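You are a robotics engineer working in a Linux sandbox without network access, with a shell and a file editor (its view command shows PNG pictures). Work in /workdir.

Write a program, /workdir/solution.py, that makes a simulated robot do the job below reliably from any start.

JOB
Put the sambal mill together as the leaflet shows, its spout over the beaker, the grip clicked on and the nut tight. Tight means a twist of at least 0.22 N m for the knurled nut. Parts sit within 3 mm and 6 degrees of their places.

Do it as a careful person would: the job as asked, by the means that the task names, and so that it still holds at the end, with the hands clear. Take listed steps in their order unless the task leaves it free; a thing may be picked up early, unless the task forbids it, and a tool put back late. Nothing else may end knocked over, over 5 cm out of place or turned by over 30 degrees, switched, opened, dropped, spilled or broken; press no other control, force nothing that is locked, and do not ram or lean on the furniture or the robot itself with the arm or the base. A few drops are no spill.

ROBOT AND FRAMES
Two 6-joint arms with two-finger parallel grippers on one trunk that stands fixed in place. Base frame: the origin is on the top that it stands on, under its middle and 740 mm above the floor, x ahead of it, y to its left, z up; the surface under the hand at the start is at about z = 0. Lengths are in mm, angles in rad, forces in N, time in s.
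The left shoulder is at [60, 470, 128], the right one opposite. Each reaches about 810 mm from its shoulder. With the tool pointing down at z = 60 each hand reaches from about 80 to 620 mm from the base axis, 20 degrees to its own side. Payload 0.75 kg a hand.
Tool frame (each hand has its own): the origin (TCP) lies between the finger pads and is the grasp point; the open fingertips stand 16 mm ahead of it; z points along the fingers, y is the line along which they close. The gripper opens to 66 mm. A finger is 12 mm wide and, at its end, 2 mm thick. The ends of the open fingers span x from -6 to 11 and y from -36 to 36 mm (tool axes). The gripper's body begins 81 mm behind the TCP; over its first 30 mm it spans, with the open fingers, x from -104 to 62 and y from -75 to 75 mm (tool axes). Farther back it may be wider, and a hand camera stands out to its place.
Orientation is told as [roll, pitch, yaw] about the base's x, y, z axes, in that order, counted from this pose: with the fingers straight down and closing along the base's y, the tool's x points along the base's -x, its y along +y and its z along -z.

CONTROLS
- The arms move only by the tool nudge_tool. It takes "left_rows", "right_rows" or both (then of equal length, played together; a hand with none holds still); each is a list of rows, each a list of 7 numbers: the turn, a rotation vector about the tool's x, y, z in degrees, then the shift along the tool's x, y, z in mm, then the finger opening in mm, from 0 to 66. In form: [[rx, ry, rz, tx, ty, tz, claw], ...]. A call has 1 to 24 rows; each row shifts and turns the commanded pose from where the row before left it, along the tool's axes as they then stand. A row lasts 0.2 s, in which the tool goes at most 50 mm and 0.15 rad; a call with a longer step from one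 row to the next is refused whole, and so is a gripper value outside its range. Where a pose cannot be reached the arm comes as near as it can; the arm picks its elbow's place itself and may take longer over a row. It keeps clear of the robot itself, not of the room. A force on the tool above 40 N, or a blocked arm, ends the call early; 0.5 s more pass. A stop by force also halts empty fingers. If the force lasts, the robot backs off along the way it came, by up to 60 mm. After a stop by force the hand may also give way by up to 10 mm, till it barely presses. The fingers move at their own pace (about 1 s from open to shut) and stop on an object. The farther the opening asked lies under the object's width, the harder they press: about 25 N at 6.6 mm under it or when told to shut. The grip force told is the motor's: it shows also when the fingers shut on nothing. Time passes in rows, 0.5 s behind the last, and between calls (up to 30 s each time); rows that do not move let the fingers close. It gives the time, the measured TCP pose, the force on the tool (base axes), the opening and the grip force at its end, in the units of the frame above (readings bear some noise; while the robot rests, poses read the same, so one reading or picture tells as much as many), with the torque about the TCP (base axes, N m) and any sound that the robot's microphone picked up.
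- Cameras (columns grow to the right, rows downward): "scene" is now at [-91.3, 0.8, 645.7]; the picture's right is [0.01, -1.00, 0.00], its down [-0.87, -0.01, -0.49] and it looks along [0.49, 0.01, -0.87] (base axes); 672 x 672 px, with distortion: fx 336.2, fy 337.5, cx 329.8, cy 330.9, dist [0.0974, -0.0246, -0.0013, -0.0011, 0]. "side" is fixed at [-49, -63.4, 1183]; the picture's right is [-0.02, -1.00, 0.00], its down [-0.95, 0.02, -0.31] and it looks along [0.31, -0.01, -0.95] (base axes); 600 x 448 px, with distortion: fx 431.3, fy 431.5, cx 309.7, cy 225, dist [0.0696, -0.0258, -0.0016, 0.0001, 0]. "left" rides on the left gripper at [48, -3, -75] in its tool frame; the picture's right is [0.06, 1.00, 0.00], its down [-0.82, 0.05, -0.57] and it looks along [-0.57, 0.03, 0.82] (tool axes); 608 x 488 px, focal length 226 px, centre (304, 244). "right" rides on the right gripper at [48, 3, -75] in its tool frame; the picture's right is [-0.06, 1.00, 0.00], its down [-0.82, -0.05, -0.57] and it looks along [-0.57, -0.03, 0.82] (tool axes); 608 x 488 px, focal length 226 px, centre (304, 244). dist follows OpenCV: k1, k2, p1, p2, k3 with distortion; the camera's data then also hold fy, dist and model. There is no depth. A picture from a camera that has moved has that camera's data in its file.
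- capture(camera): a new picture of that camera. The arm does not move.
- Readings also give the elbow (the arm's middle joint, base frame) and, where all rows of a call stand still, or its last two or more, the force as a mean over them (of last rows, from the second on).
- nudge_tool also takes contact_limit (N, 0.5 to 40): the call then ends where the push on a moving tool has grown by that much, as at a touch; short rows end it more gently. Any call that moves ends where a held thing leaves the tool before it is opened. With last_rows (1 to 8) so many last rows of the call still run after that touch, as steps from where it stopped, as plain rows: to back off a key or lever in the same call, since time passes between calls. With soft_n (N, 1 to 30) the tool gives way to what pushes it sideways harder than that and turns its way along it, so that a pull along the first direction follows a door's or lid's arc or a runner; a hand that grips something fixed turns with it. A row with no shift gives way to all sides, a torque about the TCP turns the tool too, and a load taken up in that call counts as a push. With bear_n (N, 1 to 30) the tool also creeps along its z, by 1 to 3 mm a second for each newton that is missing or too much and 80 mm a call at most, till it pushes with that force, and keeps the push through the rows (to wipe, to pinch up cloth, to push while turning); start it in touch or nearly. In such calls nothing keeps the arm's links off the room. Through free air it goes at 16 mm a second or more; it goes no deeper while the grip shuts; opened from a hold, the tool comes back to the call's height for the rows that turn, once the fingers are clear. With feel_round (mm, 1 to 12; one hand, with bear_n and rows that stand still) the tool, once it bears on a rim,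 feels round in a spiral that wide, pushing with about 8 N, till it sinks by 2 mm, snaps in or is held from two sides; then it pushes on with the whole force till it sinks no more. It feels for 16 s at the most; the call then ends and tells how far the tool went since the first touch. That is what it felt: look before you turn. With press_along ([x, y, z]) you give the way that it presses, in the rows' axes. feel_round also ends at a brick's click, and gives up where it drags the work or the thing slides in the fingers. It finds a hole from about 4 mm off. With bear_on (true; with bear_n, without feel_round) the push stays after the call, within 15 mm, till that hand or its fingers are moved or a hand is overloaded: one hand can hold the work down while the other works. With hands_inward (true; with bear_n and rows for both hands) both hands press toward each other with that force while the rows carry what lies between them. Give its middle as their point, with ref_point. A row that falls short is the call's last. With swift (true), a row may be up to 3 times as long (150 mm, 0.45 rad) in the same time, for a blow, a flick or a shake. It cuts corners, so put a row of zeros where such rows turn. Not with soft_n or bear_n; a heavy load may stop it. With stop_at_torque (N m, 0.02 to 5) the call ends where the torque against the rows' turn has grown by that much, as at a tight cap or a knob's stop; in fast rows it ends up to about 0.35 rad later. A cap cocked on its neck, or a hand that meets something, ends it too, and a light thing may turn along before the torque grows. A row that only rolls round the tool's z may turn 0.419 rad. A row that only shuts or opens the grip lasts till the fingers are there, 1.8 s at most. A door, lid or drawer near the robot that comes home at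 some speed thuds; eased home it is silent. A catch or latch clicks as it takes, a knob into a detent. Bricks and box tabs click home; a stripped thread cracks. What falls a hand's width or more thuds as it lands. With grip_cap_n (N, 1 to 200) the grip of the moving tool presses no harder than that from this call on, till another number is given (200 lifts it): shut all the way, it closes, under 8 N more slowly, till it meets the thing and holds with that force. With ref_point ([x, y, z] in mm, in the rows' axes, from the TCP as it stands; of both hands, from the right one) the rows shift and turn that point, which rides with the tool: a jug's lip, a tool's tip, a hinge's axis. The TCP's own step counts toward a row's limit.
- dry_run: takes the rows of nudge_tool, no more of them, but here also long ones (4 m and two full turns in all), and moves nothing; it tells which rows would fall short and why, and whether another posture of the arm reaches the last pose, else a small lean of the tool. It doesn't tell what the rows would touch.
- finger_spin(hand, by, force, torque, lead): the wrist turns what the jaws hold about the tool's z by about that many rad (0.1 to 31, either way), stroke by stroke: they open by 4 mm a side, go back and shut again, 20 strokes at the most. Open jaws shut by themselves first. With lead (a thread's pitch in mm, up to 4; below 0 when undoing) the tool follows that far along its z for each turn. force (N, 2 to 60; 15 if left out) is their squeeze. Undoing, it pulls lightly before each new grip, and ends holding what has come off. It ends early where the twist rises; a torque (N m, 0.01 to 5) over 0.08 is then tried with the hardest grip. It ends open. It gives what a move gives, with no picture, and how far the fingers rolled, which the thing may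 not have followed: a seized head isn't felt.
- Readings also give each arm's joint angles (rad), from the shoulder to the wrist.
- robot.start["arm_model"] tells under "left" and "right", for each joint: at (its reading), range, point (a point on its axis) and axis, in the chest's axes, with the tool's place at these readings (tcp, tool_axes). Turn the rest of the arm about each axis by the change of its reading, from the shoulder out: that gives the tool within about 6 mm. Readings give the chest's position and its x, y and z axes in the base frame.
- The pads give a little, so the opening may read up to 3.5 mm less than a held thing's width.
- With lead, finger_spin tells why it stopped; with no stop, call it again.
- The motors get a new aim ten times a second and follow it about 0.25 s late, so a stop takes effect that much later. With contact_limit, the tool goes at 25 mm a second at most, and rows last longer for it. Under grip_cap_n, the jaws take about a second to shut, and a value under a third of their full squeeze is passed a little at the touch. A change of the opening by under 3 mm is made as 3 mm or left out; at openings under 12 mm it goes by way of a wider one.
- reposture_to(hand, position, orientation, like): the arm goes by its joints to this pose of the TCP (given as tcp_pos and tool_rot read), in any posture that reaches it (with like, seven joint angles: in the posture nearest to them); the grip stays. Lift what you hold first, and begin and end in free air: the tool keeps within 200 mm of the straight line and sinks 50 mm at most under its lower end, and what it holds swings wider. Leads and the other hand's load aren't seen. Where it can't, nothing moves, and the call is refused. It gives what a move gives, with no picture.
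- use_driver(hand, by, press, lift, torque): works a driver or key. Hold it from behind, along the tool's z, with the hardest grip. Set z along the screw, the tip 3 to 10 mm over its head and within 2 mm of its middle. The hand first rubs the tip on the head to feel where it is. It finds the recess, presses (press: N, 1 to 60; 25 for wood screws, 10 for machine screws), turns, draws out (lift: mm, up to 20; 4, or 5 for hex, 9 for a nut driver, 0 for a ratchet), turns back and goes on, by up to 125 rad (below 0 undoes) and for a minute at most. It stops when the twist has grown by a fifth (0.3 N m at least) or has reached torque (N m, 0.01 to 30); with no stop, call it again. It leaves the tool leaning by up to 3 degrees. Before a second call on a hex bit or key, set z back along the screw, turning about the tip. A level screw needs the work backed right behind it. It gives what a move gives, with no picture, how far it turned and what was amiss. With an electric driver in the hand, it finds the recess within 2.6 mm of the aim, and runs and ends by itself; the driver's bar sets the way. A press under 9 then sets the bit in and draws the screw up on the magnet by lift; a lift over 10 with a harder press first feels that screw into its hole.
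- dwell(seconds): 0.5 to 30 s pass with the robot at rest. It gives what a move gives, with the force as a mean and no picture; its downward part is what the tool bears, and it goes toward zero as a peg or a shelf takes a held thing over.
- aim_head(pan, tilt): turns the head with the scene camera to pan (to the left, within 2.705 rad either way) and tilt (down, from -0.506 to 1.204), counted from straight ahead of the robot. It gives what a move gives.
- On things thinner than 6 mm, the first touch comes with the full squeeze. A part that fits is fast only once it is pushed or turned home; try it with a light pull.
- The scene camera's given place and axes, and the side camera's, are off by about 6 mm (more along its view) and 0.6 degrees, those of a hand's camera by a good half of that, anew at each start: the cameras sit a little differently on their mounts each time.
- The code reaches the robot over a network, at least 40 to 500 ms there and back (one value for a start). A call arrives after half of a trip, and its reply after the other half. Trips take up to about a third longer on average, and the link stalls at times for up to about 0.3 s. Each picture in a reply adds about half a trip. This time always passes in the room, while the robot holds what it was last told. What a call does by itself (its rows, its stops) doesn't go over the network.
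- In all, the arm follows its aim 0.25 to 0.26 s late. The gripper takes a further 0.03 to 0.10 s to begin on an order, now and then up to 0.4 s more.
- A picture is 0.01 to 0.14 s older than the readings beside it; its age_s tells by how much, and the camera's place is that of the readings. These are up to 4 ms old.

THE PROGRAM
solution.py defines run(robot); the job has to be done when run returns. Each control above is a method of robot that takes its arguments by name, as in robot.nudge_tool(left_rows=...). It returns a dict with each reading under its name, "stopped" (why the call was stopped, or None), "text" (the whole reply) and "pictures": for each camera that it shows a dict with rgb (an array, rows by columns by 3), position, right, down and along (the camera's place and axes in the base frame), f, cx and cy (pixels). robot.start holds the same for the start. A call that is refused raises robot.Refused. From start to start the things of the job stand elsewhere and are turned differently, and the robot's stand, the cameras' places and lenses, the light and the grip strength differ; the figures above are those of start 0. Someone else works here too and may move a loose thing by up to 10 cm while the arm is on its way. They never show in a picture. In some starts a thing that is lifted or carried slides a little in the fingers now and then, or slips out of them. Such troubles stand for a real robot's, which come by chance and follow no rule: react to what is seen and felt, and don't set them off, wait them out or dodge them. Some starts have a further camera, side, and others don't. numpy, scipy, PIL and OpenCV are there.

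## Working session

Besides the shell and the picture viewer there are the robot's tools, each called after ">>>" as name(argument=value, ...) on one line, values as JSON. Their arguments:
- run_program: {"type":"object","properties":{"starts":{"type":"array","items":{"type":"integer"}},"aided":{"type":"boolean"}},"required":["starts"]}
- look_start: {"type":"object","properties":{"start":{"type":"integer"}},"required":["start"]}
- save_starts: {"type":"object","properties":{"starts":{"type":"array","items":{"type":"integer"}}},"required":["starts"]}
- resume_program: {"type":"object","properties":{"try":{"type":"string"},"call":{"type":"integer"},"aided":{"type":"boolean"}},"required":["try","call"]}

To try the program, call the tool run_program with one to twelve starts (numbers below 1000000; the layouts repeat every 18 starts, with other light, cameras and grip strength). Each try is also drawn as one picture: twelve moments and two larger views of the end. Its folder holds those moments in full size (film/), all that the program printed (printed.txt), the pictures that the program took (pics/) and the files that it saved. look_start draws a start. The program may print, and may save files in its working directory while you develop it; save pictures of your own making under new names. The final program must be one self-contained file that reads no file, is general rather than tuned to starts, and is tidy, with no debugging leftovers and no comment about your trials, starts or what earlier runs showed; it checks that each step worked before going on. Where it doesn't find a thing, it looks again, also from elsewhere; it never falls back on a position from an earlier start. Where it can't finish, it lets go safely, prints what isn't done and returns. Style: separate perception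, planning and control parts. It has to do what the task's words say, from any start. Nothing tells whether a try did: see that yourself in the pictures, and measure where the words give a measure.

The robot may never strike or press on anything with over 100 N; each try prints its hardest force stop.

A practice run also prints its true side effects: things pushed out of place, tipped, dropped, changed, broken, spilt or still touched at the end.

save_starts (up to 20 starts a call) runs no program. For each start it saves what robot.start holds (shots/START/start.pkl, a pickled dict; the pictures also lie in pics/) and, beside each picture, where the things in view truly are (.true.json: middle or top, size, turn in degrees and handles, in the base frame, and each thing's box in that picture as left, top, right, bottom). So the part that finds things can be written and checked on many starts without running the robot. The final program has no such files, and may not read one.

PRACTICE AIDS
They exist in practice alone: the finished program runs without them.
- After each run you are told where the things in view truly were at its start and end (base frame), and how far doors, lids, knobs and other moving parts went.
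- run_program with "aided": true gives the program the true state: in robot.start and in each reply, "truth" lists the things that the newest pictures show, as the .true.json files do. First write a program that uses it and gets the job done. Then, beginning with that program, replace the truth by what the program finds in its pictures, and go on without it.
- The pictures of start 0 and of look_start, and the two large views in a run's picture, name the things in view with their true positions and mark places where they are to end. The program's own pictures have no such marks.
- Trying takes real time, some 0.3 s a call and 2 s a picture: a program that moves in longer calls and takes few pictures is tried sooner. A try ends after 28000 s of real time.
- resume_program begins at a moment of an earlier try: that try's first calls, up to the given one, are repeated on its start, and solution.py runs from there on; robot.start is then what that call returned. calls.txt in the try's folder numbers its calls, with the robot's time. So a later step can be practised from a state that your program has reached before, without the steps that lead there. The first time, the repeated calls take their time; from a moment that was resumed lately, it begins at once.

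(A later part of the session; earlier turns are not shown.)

```bash
cd /workdir/dev; cat src/c_vision.py src/d_survey.py
```

```text
# ======================================================================================================
# Perception: pictures and the fitting of shapes to their edges
# ======================================================================================================

class View:
    """One picture with its camera."""

    def __init__(self, picture):
        self.rgb = np.asarray(picture['rgb'])[..., :3]
        axes = np.array([picture['right'], picture['down'], picture['along']], float).T
        self.pose = frame(picture['position'], Rotation.from_matrix(axes).as_matrix())
        self.focal = np.array([picture['f'], picture.get('fy', picture['f'])], float)
        self.centre = np.array([picture['cx'], picture['cy']], float) - 0.5
        self.dist = np.array(picture.get('dist', np.zeros(5)), float)
        self.size = np.array(self.rgb.shape[1::-1])
        self.blocked = np.zeros(self.rgb.shape[:2], bool)
        self._slopes = {}

    @property
    def eye(self):
        return self.pose[:3, 3]

    def project(self, points):
        local = (np.asarray(points, float) - self.eye) @ self.pose[:3, :3]
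        flat = local[..., :2] / np.maximum(local[..., 2:], 1.0)
        if self.dist.any():
            k1, k2, p1, p2, k3 = self.dist
            x, y = flat[..., 0], flat[..., 1]
            rr = np.minimum(x * x + y * y, 3.0)
            gain = 1 + rr * (k1 + rr * (k2 + rr * k3))
            flat = np.stack([x * gain + 2 * p1 * x * y + p2 * (rr + 2 * x * x),
                             y * gain + 2 * p2 * x * y + p1 * (rr + 2 * y * y)], -1)
        return flat * self.focal + self.centre

    def rays(self, pixels):
        flat = (np.asarray(pixels, float).reshape(-1, 2) - self.centre) / self.focal
        if self.dist.any():
            flat = cv2.undistortPoints(flat[:, None], np.eye(3), self.dist)[:, 0]
        return unit(np.c_[flat, np.ones(len(flat))] @ self.pose[:3, :3].T)

    def on_level(self, pixels, z):
        rays = self.rays(pixels)
        return self.eye + rays * ((z - self.eye[2]) / np.minimum(rays[:, 2], -1e-3))[:, None]

    def shows(self, pixels, border=3):
        inside = ((pixels > border) & (pixels < self.size - 1 - border)).all(-1)
        at = np.clip(np.round(pixels), 0, self.size - 1).astype(np.intp)
        return inside & ~self.blocked[at[..., 1], at[..., 0]]

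    def slopes(self, blur):
        """Structure tensor (xx, xy, yy) of the colour slopes in units of the grain's slope, and the grey slopes."""
        if blur not in self._slopes:
            tone = cv2.GaussianBlur(np.sqrt(self.rgb.astype(np.float32) + 6), (0, 0), blur)
            grey = tone.mean(2, keepdims=True)
            tone = np.concatenate([grey, 1.2 * (tone - grey)], 2)
            gx, gy = (cv2.Scharr(tone, cv2.CV_32F, dx, 1 - dx, scale=1 / 32) for dx in (1, 0))
            tensor = np.dstack([(gx * gx).sum(2), (gx * gy).sum(2), (gy * gy).sum(2)])
            grain = max(float(np.median(tensor[..., 0] + tensor[..., 2])) / 2, (0.012 / blur) ** 2)
            self._slopes[blur] = tensor / grain, np.dstack([gx[..., 0], gy[..., 0]])
        return self._slopes[blur]

    def contrast(self, pixels, normals, signed, blur):
        """How sharply the picture changes across the given normals (pixels: rows by columns by 2)."""
        where = pixels.astype(np.float32)
        tensor, grey = (cv2.remap(layer, where[..., 0], where[..., 1], cv2.INTER_LINEAR) for layer in self.slopes(blur))
        nx, ny = normals[..., 0], normals[..., 1]
        across = tensor[..., 0] * nx * nx + 2 * tensor[..., 1] * nx * ny + tensor[..., 2] * ny * ny
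        along = tensor[..., 0] + tensor[..., 2] - across
        return np.sqrt(np.maximum(across - 2.0 * along, 0)) * ~(signed & ((grey * normals).sum(-1) < 0))


def edge_worth(contrast):
    """From 0 for grain to 1 for a plain edge."""
    return contrast ** 2 / (contrast ** 2 + 6.0 ** 2)


class Trace:
    """The edges of a shape that one view can see, in the shape's frame."""

    def __init__(self, view, shape, pose, others=()):
        eye = carry(inverse(pose), view.eye)
        edges = shape.edges(eye)
        world = carry(pose, edges.points)
        keep = view.shows(view.project(world)) & ((world - view.eye) @ view.pose[:3, 2] > 20)
        keep[keep] = ~shape.hides(edges.points[keep], eye)
        for other, other_pose in others:
            back = inverse(other_pose)
            keep[keep] = ~other.hides(carry(back, world[keep]), carry(back, view.eye))
        self.view, self.points, self.tangents, self.signed = view, edges.points[keep], edges.tangents[keep], edges.signed[keep]
        self.lengths = np.minimum(self.place(pose)[3] * edges.spans[keep], 4.0) * edges.weights[keep]

    def place(self, pose):
        """World points, their pixels, the edges' normals in the picture and pixels per mm along the edges."""
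        world = carry(pose, self.points)
        pixels = self.view.project(world)
        along = (self.view.project(world + 0.1 * self.tangents @ pose[:3, :3].T) - pixels) * 10
        return world, pixels, unit(along)[:, ::-1] * (1, -1), np.linalg.norm(along, axis=1)

    def score(self, pose, blur=0.8):
        """The share of the edges' length that the picture bears out."""
        if not len(self.points):
            return 0.0
        _, pixels, normals, _ = self.place(pose)
        worth = edge_worth(self.view.contrast(pixels[None], normals[None], self.signed, blur)[0])
        return float(worth @ self.lengths / self.lengths.sum())

    def distance(self, pose, other):
        """By how many pixels, on average, the edges move from one pose to the other."""
        _, pixels, normals, _ = self.place(pose)
        return np.abs(((self.place(other)[1] - pixels) * normals).sum(1)) @ self.lengths / (self.lengths.sum() + 1e-6)

    def match(self, pose, spread):
        """For each point the offset to the likeliest edge across it, its weight and its change per pose step."""
        world, pixels, normals, _ = self.place(pose)
        offsets = np.arange(-2.5 * spread - 1, 2.5 * spread + 1.01, 0.5)
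        contrast = self.view.contrast(pixels[:, None] + offsets[:, None] * normals[:, None], normals[:, None],
                                      self.signed[:, None], 0.8 if spread < 3 else 1.4)
        before, here, after = contrast[:, :-2], contrast[:, 1:-1], contrast[:, 2:]
        peak = (here >= before) & (here > after)
        where = offsets[1:-1] + 0.25 * (after - before) / np.maximum(2 * here - before - after, 1e-6) * peak
        merit = peak * edge_worth(here) * np.exp(-0.5 * (where / spread) ** 2)
        best = np.argmax(merit * (1 + 0.15 * np.log1p(here)), 1)
        rows = np.arange(len(best))
        pull = np.stack([((self.view.project(world + 0.1 * axis) - pixels) * normals).sum(1) * 10
                         for axis in np.eye(3)], 1)
        change = np.c_[pull, np.radians(np.cross(world - pose[:3, 3], pull))]
        return where[rows, best], merit[rows, best] * self.lengths, change


class Fit:
    """A fitted pose, the share of its edges that were found, their length in pixels and the pose's covariance."""

    def __init__(self, pose, score, length, covariance):
        self.pose, self.score, self.length, self.covariance = pose, score, length, covariance

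    @property
    def evidence(self):
        """Unlike the score, this does not gain by hiding edges."""
        return (self.score - 0.3) * self.length


def fit_shape(view, shape, pose, doubt, others=(), spreads=(4, 3, 2, 2, 1.3, 1.3, 0.9, 0.9), prior=None):
    """Moves the pose till the shape's edges lie on the picture's.

    doubt holds the six standard deviations (or the covariance) of the prior pose, by default the given one.
    """
    prior = pose if prior is None else prior
    doubt = np.asarray(doubt, float)
    belief = np.diag(1 / doubt ** 2) if doubt.ndim == 1 else np.linalg.inv(doubt)
    known = belief
    for count, spread in enumerate(spreads):
        if count % 3 == 0:
            trace = Trace(view, shape, pose, others)
            if len(trace.points) < 8:
                return Fit(pose, 0.0, 0.0, np.linalg.inv(belief))
        offsets, weights, change = trace.match(pose, spread)
        weights = weights * 0.4 / max(spread, 1.0)
        known = belief + change.T @ (change * weights[:, None])
        pull = change.T @ (weights * offsets) + belief @ step_between(pose, prior)
        pose = stepped(pose, np.linalg.solve(known, pull))
    return Fit(pose, trace.score(pose), float(trace.lengths.sum()), np.linalg.inv(known))


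def probe_shape(view, shape, pose, scatter, doubt, others=(), prior=None, tries=300, keep=4):
    """Tries poses scattered (by this covariance) round the given one and fits the likeliest ones closely."""
    trace = Trace(view, shape, pose, others)
    steps = np.random.default_rng(0).multivariate_normal(np.zeros(6), scatter, tries, method='eigh')
    starts = sorted((stepped(pose, step) for step in steps), key=lambda start: -trace.score(start, 1.1))
    prior = pose if prior is None else prior
    fits = [fit_shape(view, shape, start, doubt, others, (1.5, 1.2, 0.9), prior) for start in [pose] + starts[:keep]]
    return fit_shape(view, shape, max(fits, key=lambda fit: fit.evidence).pose, doubt, others, (1.2, 0.9, 0.9), prior)


def spun(pose, yaws):
    """The pose turned about the upright through its origin by each of the yaws."""
    return [frame(pose[:3, 3], turn('z', yaw) @ pose[:3, :3]) for yaw in yaws]


def seek_shape(view, shape, starts, doubt, reach, others=(), keep=3):
    """Tries the shape within reach of each of the poses in starts and fits the likeliest tries."""
    step = 1.6 * np.linalg.norm(starts[0][:3, 3] - view.eye) / view.focal[0]
    line = np.arange(-int(reach / step), int(reach / step) + 1) * step
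    shifts = np.stack(np.broadcast_arrays(line[:, None], line, 0.0), -1)
    tries = []
    for start in starts:
        trace = Trace(view, shape, start, others)
        if len(trace.points) < 8:
            continue
        some = slice(None, None, 1 + len(trace.points) // 140)
        world, _, normals, _ = trace.place(start)
        pixels = view.project(world[some] + shifts.reshape(-1, 1, 3))
        worth = edge_worth(view.contrast(pixels, normals[some], trace.signed[some], 1.4) * 0.4) * view.shows(pixels)
        scores = (worth.mean(1).reshape(shifts.shape[:2]) - 0.1) * trace.lengths.sum() ** 0.5
        for at in zip(*np.nonzero(scores == ndimage.maximum_filter(scores, 5))):
            tries.append((scores[at], start, shifts[at]))
    tries.sort(key=lambda entry: -entry[0])
    fits = [fit_shape(view, shape, shifted(start, shift), doubt, others) for _, start, shift in tries[:keep]]
    return max(fits, key=lambda fit: fit.evidence, default=Fit(starts[0], 0.0, 0.0, np.eye(6)))


def silhouette(view, shape, pose, border=0):
    """The pixels that a thing covers, its holes included, and a border round them."""
    covered = np.zeros(view.blocked.shape, np.uint8)
    pixels = np.round(view.project(carry(pose, shape.cloud))).astype(np.int32)
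    for first, last in shape.pieces:
        cv2.fillConvexPoly(covered, cv2.convexHull(np.clip(pixels[first:last], -2000, 2000)), 1)
    return cv2.dilate(covered, np.ones((2 * border + 1,) * 2, np.uint8)) > 0


# ======================================================================================================
# Perception: finding the things on the table
# ======================================================================================================

TABLE_X, TABLE_Y, CELL = (-190.0, 720.0), (-580.0, 580.0), 2.5
TABLE_GRID = np.stack(np.meshgrid(np.arange(*TABLE_X, CELL), np.arange(*TABLE_Y, CELL), indexing='ij'), -1)

# Of each part: its colour, the radius and height of its bulk, and the turn by which it looks a little different.
LOOKS = {'beaker': ('grey', 26, 36, 8), 'pan': ('grey', 52, 20, 12), 'stone': ('dark', 28, 14, 15),
         'spacer': ('brass', 9, 6, 15), 'runner': ('dark', 29, 18, 10), 'hopper': ('grey', 48, 36, 10),
         'crank': ('green', 16, 9, 8), 'spring': ('grey', 10, 9, 15), 'nut': ('brass', 16, 9, 12),
         'grip': ('wood', 16, 14, 15)}
RESTING_DOUBT, CLOSE_DOUBT = (6, 6, 2, 0.6, 0.6, 6), (8, 8, 1.2, 0.6, 0.6, 6)


def settled(name, pose, eye):
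    """The pose moved along the line of sight till the part is within a millimetre of the table, if it is near it."""
    height = carry(pose, SHAPES[name].cloud)[:, 2].min()
    sight = middle_of(name, pose) - eye
    return shifted(pose, sight / sight[2] * (np.clip(height, -1, 1) - height)) if height < 7 else pose


def ramp(values, low, high):
    return np.clip((values - low) / (high - low), 0, 1).astype(np.float32)


def from_above(view, layer, z):
    """A layer of the picture, laid out on the table's grid at this height."""
    pixels = view.project(np.dstack([TABLE_GRID, np.full(TABLE_GRID.shape[:2], z)])).astype(np.float32)
    return cv2.remap(layer.astype(np.float32), pixels[..., 0], pixels[..., 1], cv2.INTER_LINEAR)


def colour_layers(view):
    """How much each pixel looks like each material, judged against the bare table around it."""
    tone = np.log(cv2.GaussianBlur(view.rgb.astype(np.float32), (0, 0), 0.7) + 3)
    tone = np.dstack([tone.mean(2), tone[..., 0] - tone[..., 1], tone[..., 1] - tone[..., 2]])
    spots = view.project(np.dstack([TABLE_GRID, np.zeros(TABLE_GRID.shape[:2])])[20:-80:3, 40:-40:3].reshape(-1, 3))
    spots = np.round(spots[view.shows(spots)]).astype(np.intp)
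    table = np.median(tone[spots[:, 1], spots[:, 0]], 0)
    for limits in ((0.3, 0.06, 0.08), (0.12, 0.04, 0.05)):
        bare = ((np.abs(tone - table) < limits).all(2) & ~view.blocked).astype(np.float32)[..., None]
        sums = cv2.blur(cv2.blur(np.dstack([tone * bare, bare]), (61, 61)), (61, 61))
        table = (sums[..., :3] + 0.02 * table) / (sums[..., 3:] + 0.02)
    light, red, yellow = np.moveaxis(tone - table, 2, 0)
    grey = ramp(np.abs(red), 0.16, 0.1) * ramp(yellow, 0.16, 0.08) * ramp(light + 2 * yellow, -0.16, -0.36)
    layers = {'grey': grey, 'dark': grey * ramp(light, -0.35, -0.55), 'green': ramp(red, -0.12, -0.25),
              'brass': ramp(yellow - red, 0.05, 0.2) * ramp(red, -0.02, 0.05),
              'wood': ramp(red, 0.16, 0.28) * ramp(red, 0.9, 0.7) * ramp(yellow - red, 0.15, 0.0),
              'any': np.maximum(ramp(light, -0.25, -0.45), ramp(np.hypot(red, yellow), 0.12, 0.2))}
    return {name: layer * ~view.blocked for name, layer in layers.items()}


def peaks(scores, count, floor, apart):
    """Table positions of the highest local peaks."""
    found = np.argwhere((scores == ndimage.maximum_filter(scores, int(apart / CELL))) & (scores > floor))
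    found = found[np.argsort(-scores[found[:, 0], found[:, 1]])[:count]]
    return TABLE_GRID[found[:, 0], found[:, 1]]


def disc_mean(grid, radius):
    size = 2 * int(round(radius / CELL)) + 1
    disc = cv2.getStructuringElement(cv2.MORPH_ELLIPSE, (size, size)).astype(np.float32)
    return cv2.filter2D(grid, -1, disc / disc.sum())


def covered_by(view, things, border):
    return np.any([silhouette(view, shape, pose, border) for shape, pose in things], 0)


def find_base(view):
    """The base's fit in a picture of the whole table, or None."""
    green = from_above(view, colour_layers(view)['green'], PLATE_TOP)
    middles = peaks(disc_mean(green, 70), 1, 0.3, 100)
    if not len(middles):
        return None
    starts = [standing(*middles[0], 0, yaw) @ frame((25, 0, 0)) for yaw in range(0, 360, 6)]
    bare = Group([(SHAPES[name], np.eye(4), 1.0) for name in ('base', 'spindle')])
    fit = seek_shape(view, bare, starts, (10, 10, 6, 0.7, 0.7, 4), 36, ROBOT_BODY, keep=5)
    return fit if fit.score > 0.3 else None


def find_leaflet(view, base):
    """The pose of the leaflet, which leans somewhere behind the base, or None."""
    starts = [standing(base[0, 3] + 200, y, 0, yaw) @ frame(axes=turn('y', 26))
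              for y in (-280, 0, 280) for yaw in (-4, 0, 4)]
    fit = seek_shape(view, SHAPES['leaflet'], starts, (10, 10, 4, 0.7, 2, 4), 145, keep=5)
    return fit.pose if fit.score > 0.3 else None


def find_clutter(view, known):
    """Points that stand for whatever else lies on the table."""
    strange = colour_layers(view)['any'] * ~covered_by(view, known, 9)
    cells = TABLE_GRID[::4, ::4][(disc_mean(from_above(view, strange, 10), 8) > 0.5)[::4, ::4]]
    return np.vstack([np.c_[cells, np.full(len(cells), z)] for z in (10, 30, 50)])


class Search:
    """Seeks parts in one picture; known lists the (shape, pose) of all that stands fixed."""

    def __init__(self, view, known):
        self.view, self.known, self.free = view, known, ~covered_by(view, known, 2)
        self.layers = {name: layer * self.free for name, layer in colour_layers(view).items()}

    def shown(self, name, pose):
        """The share of a part so placed that the picture would show."""
        pixels = self.view.project(carry(pose, SHAPES[name].cloud))
        at = np.round(pixels[self.view.shows(pixels)]).astype(np.intp)
        return self.free[at[:, 1], at[:, 0]].sum() / len(pixels)

    def merit(self, name, fit):
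        """How well the edges and the colours inside and round a fit bear it out."""
        outline, near, wide = (silhouette(self.view, SHAPES[name], fit.pose, border) for border in (0, 2, 5))
        inside, outside = outline & self.free & ~self.view.blocked, wide & ~near
        if not inside.any() or not outside.any():
            return 0.0
        layer = self.layers[LOOKS[name][0]]
        filled = min(1.0, layer[inside].mean() / 0.45)
        return fit.score * min(1.0, 1.6 * self.shown(name, fit.pose)) * filled * (1 - layer[outside].mean()) ** 2

    def recheck(self, name, pose):
        """(merit, name, pose) of a part near where it is supposed to be."""
        fit = seek_shape(self.view, SHAPES[name], [pose], RESTING_DOUBT, 9, self.known, keep=2)
        return self.merit(name, fit), name, fit.pose

    def sightings(self, name, falls=()):
        """(merit, name, pose) wherever the part may be, as it is laid out or after one of these falls."""
        colour, radius, height, _ = LOOKS[name]
        grid = from_above(self.view, self.layers[colour], height)
        around = from_above(self.view, np.maximum(self.layers[colour], self.layers['any']), height)
        near, wide = 1.1 * radius + 5, 1.5 * radius + 14
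        rim = (disc_mean(around, wide) * wide ** 2 - disc_mean(around, near) * near ** 2) / (wide ** 2 - near ** 2)
        fits = [seek_resting(self.view, name, standing(x, y) @ at_rest(name, fall),
                             10 + (0.7 if fall else 0.15) * radius, self.known)
                for x, y in peaks(disc_mean(grid, radius) - rim, 5, 0.12, 2 * radius) for fall in (None, *falls)]
        return [(self.merit(name, fit), name, fit.pose) for fit in fits]


def share_out(found):
    """Gives each part at most one (merit, pose) and each place at most one part, so that the merits add up best."""
    names, places, best = sorted({name for _, name, _ in found}), [], {}
    for merit, name, pose in sorted(found, key=lambda entry: -entry[0]):
        middle = middle_of(name, pose)[:2]
        near = [np.linalg.norm(middle - place) < 0.7 * (LOOKS[name][1] + radius) + 8 for place, radius in places]
        if not any(near):
            places.append((middle, LOOKS[name][1]))
        if merit > 0.25:
            best.setdefault((names.index(name), (near + [True]).index(True)), (merit, pose))
    merits = np.zeros((len(names), len(places)))
    for at, (merit, _) in best.items():
        merits[at] = merit ** 2
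    return {names[row]: best[row, column] for row, column in zip(*linear_sum_assignment(-merits))
            if (row, column) in best}


def seek_resting(view, name, start, reach, others, doubt=RESTING_DOUBT):
    """Seeks a part that rests on the table near the start, at any yaw."""
    middle, yaws = middle_of(name, start), range(0, symmetry(name, start) or 1, LOOKS[name][3])
    starts = [frame(middle, turn('z', yaw)) @ shifted(start, -middle) for yaw in yaws]
    return seek_shape(view, SHAPES[name], starts, doubt, reach, others, keep=3 if len(starts) < 5 else max(6, len(starts) // 3))
```

```bash
cd /workdir/dev; cat src/e_hand.py src/e_world.py src/f_kin.py src/g_clear.py
```

```text
# ======================================================================================================
# Perception: the hands' cameras
# ======================================================================================================

# Corners of the +y finger when shut: front and back of the tip, and a point up each of those two edges.
FINGER = np.array([(7.7, 0.3, 17.7), (-2.0, 0.0, 16.4), (16.4, 21.4, -27.0), (-25.6, 6.6, -48.1)])


def finger_corners(opening):
    return [(FINGER + (0, opening / 2, 0)) * (1, sign, 1) for sign in (-1, 1)]


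def mask_fingers(view, hand, opening):
    """Marks the pixels that the fingers and their rail cover."""
    covered = np.zeros(view.blocked.shape, np.uint8)
    covered[-25:] = 1
    for corners, border in zip(finger_corners(opening), (0, view.size[0])):
        front, back, upper, lower = view.project(carry(hand, corners))
        outline = [back, front, upper, (border, upper[1] - 6), (border, view.size[1]), (lower[0], view.size[1]), lower]
        cv2.fillPoly(covered, [np.round(outline).astype(np.int32)], 1)
    view.blocked = cv2.dilate(covered, np.ones((5, 5), np.uint8)) > 0


def doubt_from_camera(camera, pose, shift, swing):
    """The covariance of a thing's pose that comes from doubt about the camera's place and axes."""
    lever = np.eye(6)
    lever[:3, 3:] = np.radians(np.cross(np.eye(3), pose[:3, 3] - camera[:3, 3])).T
    return lever @ np.diag(np.repeat([shift, swing], 3) ** 2.0) @ lever.T


def fit_mount(picture, mount, opening):
    """Fits the fingers in a hand camera's picture; gives the fit's merit and the camera's true pose on the hand."""
    view, fingers = View(picture), Shape(1.5)
    view.pose = mount
    for front, back, upper, lower in finger_corners(opening):
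        for start, end in ((front, back), (front, upper), (back, lower)):
            fingers.line(start + 0.05 * (end - start), start + 0.88 * (end - start))
    doubt = doubt_from_camera(mount, np.eye(4), 3.5, 0.3)
    fit = seek_shape(view, fingers, [frame((0, 0, z)) for z in range(-9, 10, 3)], doubt, 9, keep=5)
    fit = fit_shape(view, fingers, fit.pose, doubt, spreads=(1.3, 1.0, 0.9), prior=np.eye(4))
    step = step_between(np.eye(4), fit.pose)
    return fit.score - 0.003 * step @ np.linalg.solve(doubt, step), inverse(fit.pose) @ mount


class Calibration:
    """The offsets of the arms' joint readings and the base's place, as the hands' sights of the base tell them."""

    def __init__(self, base):
        self.prior = np.r_[base[:2, 3], yaw_of(base), np.zeros(12)]
        self.state, self.sights, self.mounts = self.prior, [], {}

    @property
    def base(self):
        return standing(*self.state[:2], 0, self.state[2])

    def offsets(self, side, state=None):
        first = 3 if side == 'left' else 9
        return (self.state if state is None else state)[first:first + 6]

    def count(self, side):
        return sum(sight[0] == side for sight in self.sights)

    def add(self, side, joints, mount, view, fit):
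        """Takes in a fit of the base, made with the arm at these joint angles and the camera so placed on it."""
        self.mounts[side] = mount
        doubt = 4 * fit.covariance + doubt_from_camera(view.pose, fit.pose, 1.0, 0.25)
        self.sights.append((side, joints - self.offsets(side), inverse(view.pose) @ fit.pose,
                            np.linalg.cholesky(np.linalg.inv(doubt)).T))
        self.state = least_squares(self._misfit, self.state, loss='soft_l1', f_scale=2.0, max_nfev=12).x

    def _misfit(self, state):
        base = standing(*state[:2], 0, state[2])
        misses = [weight @ step_between(tool_pose(side, read + self.offsets(side, state)) @ self.mounts[side] @ seen, base)
                  for side, read, seen, weight in self.sights]
        return np.concatenate(misses + [(state - self.prior) / np.r_[8, 8, 1.5, np.full(12, 1.8)]])


def upright(pose):
    """The pose with its tilt taken out."""
    return frame(pose[:3, 3], aligning(pose[:3, 2], UP) @ pose[:3, :3])


def without_spin(pose, like):
    """The pose turned about its own z till it differs from the other by a tilt alone."""
    return frame(pose[:3, 3], aligning(like[:3, 2], pose[:3, 2]) @ like[:3, :3])


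def seek_held(view, name, hand, held, doubt, others):
    """Fits a part in the fingers; held is its supposed pose in the hand's frame and doubt is in the hand's axes.
    Where the picture agrees much better with a part that has visibly slid or swung, that fit is given."""
    shape, pose, pads = SHAPES[name], hand @ held, hand @ frame((3, 0, 10))
    lever = np.eye(6)
    lever[:3, 3:] = np.radians(np.cross(np.eye(3), pose[:3, 3] - pads[:3, 3])).T
    lever = lever @ np.kron(np.eye(2), hand[:3, :3])
    near, far = (lever @ np.diag(np.square(sizes)) @ lever.T for sizes in (doubt, (4, 0.8, 4, 2, 8, 2)))
    firm = probe_shape(view, shape, pose, near, near, others, tries=100, keep=2)
    swings = (0, -20, 20, -40, 40) if name == 'crank' and firm.score < 0.66 else (0,)
    starts = [pads @ frame(axes=turn('y', swing)) @ inverse(pads) @ pose for swing in swings]
    slid = max((probe_shape(view, shape, start, far, far, others, tries=500, keep=5) for start in starts),
               key=lambda fit: fit.score)
    moved = Trace(view, shape, firm.pose, others).distance(firm.pose, slid.pose)
    say('  firm/slid', firm.score, slid.score, moved, step_between(firm.pose, slid.pose), level=2)
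    fit = slid if slid.score > firm.score + 0.08 and moved > 1.0 else firm
    if name in ROUND:
        fit.pose = without_spin(fit.pose, pose)
    return fit
# ======================================================================================================
# Perception: what is where
# ======================================================================================================

class World:
    """What is known of the things: loose parts in the robot's frame, fitted ones in the frame of the mill's base.
    Parts that have gone astray may have fallen over."""

    def __init__(self):
        self.calibration = Calibration(standing(0, 0))
        self.furniture, self.clutter = list(ROBOT_BODY), np.zeros((0, 3))
        self.fitted, self.loose, self.merits, self.missed, self.astray = {}, {}, {}, [], set()

    @property
    def base(self):
        return self.calibration.base

    def standing_fast(self, *but):
        """(shape, pose) of the furniture and of the mill as far as it is built."""
        return self.furniture + [(SHAPES[name], self.base @ pose) for name, pose in self.fitted.items()
                                 if name not in but]

    def lying_loose(self, *but):
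        return [(SHAPES[name], pose) for name, pose in self.loose.items() if name not in but]

    def things(self, *but):
        return self.standing_fast(*but) + self.lying_loose(*but)

    def mill(self, **weights):
        """The mill as one shape. Fitted parts have some play, so their edges count little unless asked for."""
        weights = {'base': 1.0, 'spindle': 2.0, **weights}
        return Group([(SHAPES[name], pose, weights.get(name, 0.3)) for name, pose in self.fitted.items()])

    def find_mill(self, view):
        """Finds the bare base and the leaflet in a picture of the whole table; tells whether the base is there."""
        fit = find_base(view)
        if fit is not None:
            self.calibration = Calibration(fit.pose)
            self.fitted = {'base': np.eye(4), 'spindle': np.eye(4)}
            leaflet = find_leaflet(view, fit.pose)
            self.furniture = ROBOT_BODY + ([] if leaflet is None else [(SHAPES['leaflet'], leaflet)])
        return fit is not None

    def sight_mill(self, view, pose, doubt, reach, others=(), **weights):
        """Fits the mill within reach of a pose: first its body, then with the spindle, which is thin enough to be
        mistaken by its own width."""
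        others, body = [*ROBOT_BODY[:2], *self.lying_loose(), *others], self.mill(**{**weights, 'spindle': 0.0})
        far = reach > 20
        fit = seek_shape(view, body, spun(pose, (-5, 0, 5) if far else (0,)), doubt, reach, others, 6 if far else 2)
        fit = fit_shape(view, body, fit.pose, doubt, others, (1.3, 1.0, 0.9), pose)
        fit = probe_shape(view, self.mill(**weights), fit.pose, 9 * fit.covariance, doubt, others, pose)
        say('mill', fit.score, fit.length, 'tip', carry(fit.pose, UP * SPINDLE_TOP) - carry(pose, UP * SPINDLE_TOP), step_between(pose, fit.pose)[3:])
        show(view, 'mill', fit.pose, others, self.fitted)
        return fit if fit.score > 0.4 and fit.length > 120 else None

    def survey(self, view, names, from_afar):
        """Brings the places of the named parts up to date from a picture. From afar, a part is not believed to be
        where a close look has failed to find it."""
        search, found = Search(view, self.standing_fast() + self.lying_loose(*names)), []
        for name in names:
            if name in self.loose:
                if name in self.astray or search.shown(name, self.loose[name]) < 0.6:
                    continue
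                found.append(search.recheck(name, self.loose[name]))
                if found[-1][0] > max(0.75 * self.merits.get(name, 0.0), 0.35):
                    continue
            found += search.sightings(name, FALLS.get(name, ()) if name in self.astray else ())
        found = [(merit, name, pose) for merit, name, pose in found if not (from_afar and any(
            name == other and np.linalg.norm(middle_of(name, pose)[:2] - spot) < 15 for other, spot in self.missed))]
        for name, (merit, pose) in share_out(found).items():
            say('  seen', name, merit, pose[:3, 3], level=2)
            self.loose[name], self.merits[name] = settled(name, pose, view.eye), merit

    def sight_fall(self, views, name):
        """Tells from close pictures which way up a part lies that had gone astray; it takes no more of them than
        it needs."""
        spot, others, seen, guesses = standing(*middle_of(name, self.loose[name])[:2]), self.things(name), [], []
        for view in views:
            fits = [seek_resting(view, name, spot @ at_rest(name, fall), 28, others, CLOSE_DOUBT)
                    for fall in (None, *FALLS.get(name, ()))]
            say('FALL', name, [fit.score for fit in fits], [fit.evidence for fit in fits])
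            for fit in fits: show(view, name, fit.pose, others)  # DEV
            seen.append(view)
            guesses += [fit.pose for fit in fits]
            if fits[0].score > 0.7 and fits[0].evidence >= 1.3 * max([fit.evidence for fit in fits[1:]], default=0):
                break
        weighed = [[seek_shape(view, SHAPES[name], [guess], CLOSE_DOUBT, 8, others, 2) for view in seen]
                   for guess in guesses]
        say('WEIGHED', [sum(fit.evidence for fit in fits) for fits in weighed])
        fits = max(weighed, key=lambda fits: sum(fit.evidence for fit in fits), default=[])
        if sum(fit.score - 0.42 for fit in fits) <= 0:
            self.missed.append((name, middle_of(name, self.loose.pop(name))[:2]))
            raise Trouble(f'the {name} is not where it seemed to be')
        pose = fits[0].pose
        level = aligning(pose[:3, :3] @ at_rest(name, fall_of(name, pose))[2, :3], UP)
        self.loose[name] = frame(pose[:3, 3], level @ pose[:3, :3])

    def sight_loose(self, view, name, reach):
        """Fits a loose part within reach of its known place and notes the fit."""
        start, others, doubt = self.loose[name], self.things(name), CLOSE_DOUBT
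        fit = seek_resting(view, name, start, reach, others, doubt) if reach > 10 else \
            seek_shape(view, SHAPES[name], [start], doubt, reach, others, keep=2)
        fit = probe_shape(view, SHAPES[name], fit.pose, np.diag(np.square((1, 1, 1, 0.2, 0.2, 4))), doubt, others,
                          tries=100, keep=2)
        spin = rotvec(fit.pose[:3, :3] @ start[:3, :3].T)[2]
        period = symmetry(name, start)
        pose = frame(fit.pose[:3, 3], turn('z', wrap(spin, period) if period else 0) @ start[:3, :3])
        pose = settled(name, pose, view.eye)
        say('part', name, fit.score, fit.length, step_between(start, pose), np.sqrt(np.diag(fit.covariance))[:3])
        show(view, name, fit.pose, others)
        if fit.score < (0.35 if fall_of(name, start) else 0.45):
            del self.loose[name]
            raise Trouble(f'the {name} is not where it was')
        self.loose[name] = pose

    def sight_turn(self, view, name, base, span, others=()):
        """Notes how a fitted part is turned about the spindle, within that span of how it was."""
        others = [(SHAPES[other], base @ pose) for other, pose in self.fitted.items() if other != name] + list(others)
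        shape, place, doubt = SHAPES[name], self.fitted[name], (0.7, 0.7, 1.2, 0.7, 0.7, 3)
        centred = fit_shape(view, shape, base @ place, doubt, others, (1.5, 1.2, 0.9)).pose
        starts = spun(centred, np.arange(-span, span, 2.5))
        starts.sort(key=lambda start: -Trace(view, shape, start, others).score(start, 1.0))
        fit = max((fit_shape(view, shape, start, doubt, others, (1.5, 1.2, 0.9, 0.9)) for start in starts[:4]),
                  key=lambda entry: entry.evidence)
        yaw = yaw_of(inverse(base) @ fit.pose)
        say('turn', name, fit.score, fit.length, wrap(yaw - yaw_of(place)))
        show(view, name, fit.pose, others)
        if fit.score > 0.5 and fit.length > 150:
            self.fitted[name] = standing(*place[:3, 3], yaw)

    def sight_fitted(self, view, name, base, place):
        """Fits a part near its place on the mill, or stuck above it; the fit's pose is in the base's frame."""
        others = [(SHAPES[other], base @ pose) for other, pose in self.fitted.items() if other != name]
        fits = [probe_shape(view, SHAPES[name], shifted(base @ place, UP * lift), np.diag(np.square((1, 1, 2, 1, 1, 4))),
                            (1.2, 1.2, 3, 2, 2, 5), others, tries=80, keep=2) for lift in (0, 6, 12)]
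        fit = max(fits, key=lambda entry: entry.score + 0.04 * (entry is fits[0]))
        say('fitted', name, [entry.score for entry in fits], fit.length, step_between(base @ place, fit.pose), np.sqrt(np.diag(fit.covariance)))
        show(view, name, fit.pose, others)
        fit.pose = inverse(base) @ (without_spin(fit.pose, base @ place) if name in ROUND else fit.pose)
        return fit


# ======================================================================================================
# Planning: the arms' kinematics
# ======================================================================================================

SHOULDERS = {'left': np.array([60.0, 470.0, 128.0]), 'right': np.array([60.0, -470.0, 128.0])}
JOINT_LOW = np.array([-170.0, -100.0, 6.0, -170.0, 10.0, -171.0])
JOINT_HIGH = np.array([170.0, 66.0, 172.0, 170.0, 122.0, 171.0])
UPPER_ARM, FOREARM, HAND = np.array([60.0, 0.0, 300.0]), 300.0, 200.0
TOOL_DOWN = np.diag([-1.0, 1.0, -1.0])


def about_z_then_y(first, second):
    a, b = np.radians(first), np.radians(second)
    ca, sa, cb, sb = np.cos(a), np.sin(a), np.cos(b), np.sin(b)
    return np.array([[ca * cb, -sa, ca * sb], [sa * cb, ca, sa * sb], [-sb, 0.0, cb]])


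def arm_points(side, joints):
    """Elbow, wrist and tool pose at these joint angles."""
    elbow = SHOULDERS[side] + about_z_then_y(joints[0], joints[1]) @ UPPER_ARM
    forearm = about_z_then_y(joints[0], joints[1] + joints[2])
    wrist = elbow + FOREARM * forearm[:, 2]
    axes = forearm @ about_z_then_y(joints[3], joints[4]) @ about_z_then_y(joints[5], 0.0)
    return elbow, wrist, frame(wrist + HAND * axes[:, 2], axes)


def tool_pose(side, joints):
    return arm_points(side, joints)[2]


def joints_for(side, pose):
    """Joint angles for a tool pose, elbow up; a pose out of reach gives the stretched arm."""
    wrist = pose[:3, 3] - HAND * pose[:3, 2] - SHOULDERS[side]
    upper, crook = np.linalg.norm(UPPER_ARM), np.arctan2(UPPER_ARM[0], UPPER_ARM[2])
    bend = np.arccos(np.clip((wrist @ wrist - upper ** 2 - FOREARM ** 2) / (2 * upper * FOREARM), -1, 1))
    lean = np.arctan2(np.hypot(wrist[0], wrist[1]), wrist[2]) \
        - np.arctan2(FOREARM * np.sin(bend), upper + FOREARM * np.cos(bend))
    heading = np.arctan2(wrist[1], wrist[0])
    hand = about_z_then_y(np.degrees(heading), np.degrees(lean + bend)).T @ pose[:3, :3]
    return np.degrees([heading, lean - crook, bend + crook, np.arctan2(hand[1, 2], hand[0, 2]),
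                       np.arccos(np.clip(hand[2, 2], -1, 1)), np.arctan2(hand[2, 1], -hand[2, 0])])


def joint_room(joints):
    """Degrees to the nearest joint limit or to the stretched elbow; below zero the pose is not to be had."""
    return min((joints - JOINT_LOW).min(), (JOINT_HIGH - joints).min(), joints[2] - 30.0)


def hand_axes(azimuth, lean, camera_up=False):
    """Fingers that lean from straight down toward the azimuth and close level, across that direction."""
    return about_z_then_y(azimuth, -lean) @ about_z_then_y(180.0 * camera_up, 0.0) @ TOOL_DOWN
# ======================================================================================================
# Planning: keeping clear of things
# ======================================================================================================

# Boxes (x0, x1, y0, y1, z0, z1) round the gripper's rail, motor, wrist and what is mounted on it.
HAND_BOXES = [(-20, 20, -75, 75, -98, -81), (-24, 24, -26, 26, -160, -98), (-25, 25, -35, 35, -222, -160),
              (-104, -58, -22, 22, -128, -106), (-60, -20, -22, 22, -135, -112), (44, 62, -10, 10, -94, -74),
              (20, 50, -10, 10, -98, -84)]
FAR_ENOUGH, FOREARM_RADIUS = 40.0, 42.0
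# The robot keeps its hands out of this room round the mast and round the foot of each arm.
KEEP_OUT = [(Shape().lathe([(0, 0), (55, 0), (55, 52), (0, 52)]).prism(regular(4, 74), 46, 116), standing(0, 0)),
            (Shape().prism(regular(4, 50), 0, 450), frame((-10, 0, 105), turn('y', -19))),
            *((Shape().lathe([(0, 0), (114, 0), (114, 86), (76, 92), (74, 160), (0, 160)]), standing(*shoulder[:2]))
              for shoulder in SHOULDERS.values())]


def box_corners(x0, x1, y0, y1, z0, z1):
    return np.array([(x, y, z) for x in (x0, x1) for y in (y0, y1) for z in (z0, z1)], float)


class Bulk:
    """The room that the hand takes up at an opening, with the corners of a load, as convex pieces."""

    def __init__(self, opening, load=None):
        wedge = np.vstack([box_corners(-2.5, 8, 0, 2, 17, 17), box_corners(-18, 16.4, 0, 22, -27, -27)])
        root = np.vstack([box_corners(-27, 20, 5, 25, -25, -25), box_corners(-27, 20, 5, 38, -81, -81)])
        fingers = [(piece + (0, opening / 2, 0)) * (1, sign, 1) for piece in (wedge, root) for sign in (-1, 1)]
        pieces = fingers + [box_corners(*box) for box in HAND_BOXES] + ([] if load is None else [load])
        self.corners, self.body = np.vstack(pieces), np.vstack(pieces[2:])
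        self.low, self.high = self.corners.min(0) - FAR_ENOUGH, self.corners.max(0) + FAR_ENOUGH
        self.planes = np.concatenate([np.resize(np.unique(ConvexHull(piece).equations.round(4), axis=0), (6, 4))
                                      for piece in pieces]).astype(np.float32)

    def gap_to(self, points):
        """The least distance to points given in the hand's frame."""
        points = points[((points > self.low) & (points < self.high)).all(1)].astype(np.float32)
        beyond = self.planes[:, :3] @ points.T + self.planes[:, 3:]
        return float(beyond.reshape(len(self.planes) // 6, 6, -1).max(1).min(initial=FAR_ENOUGH))


@lru_cache
def empty_hand(opening):
    return Bulk(opening)


def load_corners(name, pose):
    """The corners of a box round a part at this pose."""
    return carry(pose, box_corners(*np.c_[SHAPES[name].low, SHAPES[name].high].ravel()))


class Obstacles:
    """Points on everything that an arm must not touch."""

    def __init__(self, things, clutter=np.zeros((0, 3))):
        self.points = np.vstack([carry(pose, shape.cloud) for shape, pose in things + KEEP_OUT] + [clutter])
        self.tree, self.tall = cKDTree(self.points), self.points[self.points[:, 2] > 100][::3]

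    def gap(self, side, joints, bulk, tips_too=True):
        """The least distance of hand and forearm from the points and from the table."""
        elbow, wrist, pose = arm_points(side, joints)
        near = self.points[self.tree.query_ball_point(carry(pose, (-15, 0, -70)), 190.0, return_sorted=False)]
        along = np.clip((self.tall - elbow) @ (wrist - elbow) / FOREARM ** 2, 0, 1)
        forearm = np.linalg.norm(self.tall - elbow - along[:, None] * (wrist - elbow), axis=1).min(initial=200.0)
        table = carry(pose, bulk.corners if tips_too else bulk.body)[:, 2].min()
        return min(bulk.gap_to(carry(inverse(pose), near)), forearm - FOREARM_RADIUS, table)


def meets_robot(name, pose):
    """Whether a part so placed would reach well into the robot's body."""
    points = carry(pose, SHAPES[name].cloud)
    return any(shape.holds(carry(inverse(place), points)).mean() > 0.05 for shape, place in ROBOT_BODY)


def is_free(side, pose, opening, obstacles, margin):
    """Whether the arm reaches the pose and keeps that margin there."""
    joints = joints_for(side, pose)
    return joint_room(joints) > 0 and obstacles.gap(side, joints, empty_hand(round(opening))) > margin


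def joint_line(side, start, end, step, swing=7.5):
    """Joint angles from start (left out) to end, so close that the tool goes at most step mm and swing degrees."""
    poses = [tool_pose(side, start + share * (end - start)) for share in np.linspace(0, 1, 9)]
    moves = np.array([step_between(a, b) for a, b in zip(poses, poses[1:])])
    count = max(np.linalg.norm(moves[:, :3], axis=1).max() * 8 / step, np.abs(end - start).max() / 10,
                np.linalg.norm(moves[:, 3:], axis=1).max() * 8 / swing, 1)
    return list(np.linspace(start, end, int(np.ceil(count)) + 1)[1:])


def find_route(side, start, end, bulk, obstacles):
    """Joint angles to pass on the way to end that keep a margin, which grows from what the two ends allow."""
    ends = [(tool_pose(side, joints), obstacles.gap(side, joints, bulk) - 2) for joints in (start, end)]

    def free(a, b):
        for joints in joint_line(side, a, b, 15.0, 5.0):
            pose = tool_pose(side, joints)
            need = min(margin, *(gap + growth * np.linalg.norm(pose[:3, 3] - at[:3, 3]) for at, gap in ends))
            if obstacles.gap(side, joints, bulk) < need:
                return False
        return True

    def moved(pose, shift):
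        return joints_for(side, shifted(pose, shift))

    chance = np.random.default_rng(0)
    for margin, growth in ((25.0, 0.15), (16.0, 0.06), (9.0, 0.02)):
        if free(start, end):
            return [end]
        for count in range(160):
            spread = min(count * 3.0, 110.0)
            first, last = (moved(pose, chance.normal(0, spread, 3) * (1, 1, 0) + UP * chance.uniform(0, 330 - min(
                pose[2, 3], 270))) for pose, _ in ends)
            middle = moved(tool_pose(side, (start + end) / 2), chance.normal(0, spread, 3) + UP * chance.uniform(20, 160))
            for stops in ([middle], [first], [last], [first, last]):
                route = [start, *stops, end]
                if min(map(joint_room, stops)) > 0 and all(map(free, route, route[1:])):
                    return route[1:]
    raise Trouble('there is no free way for the arm')
```

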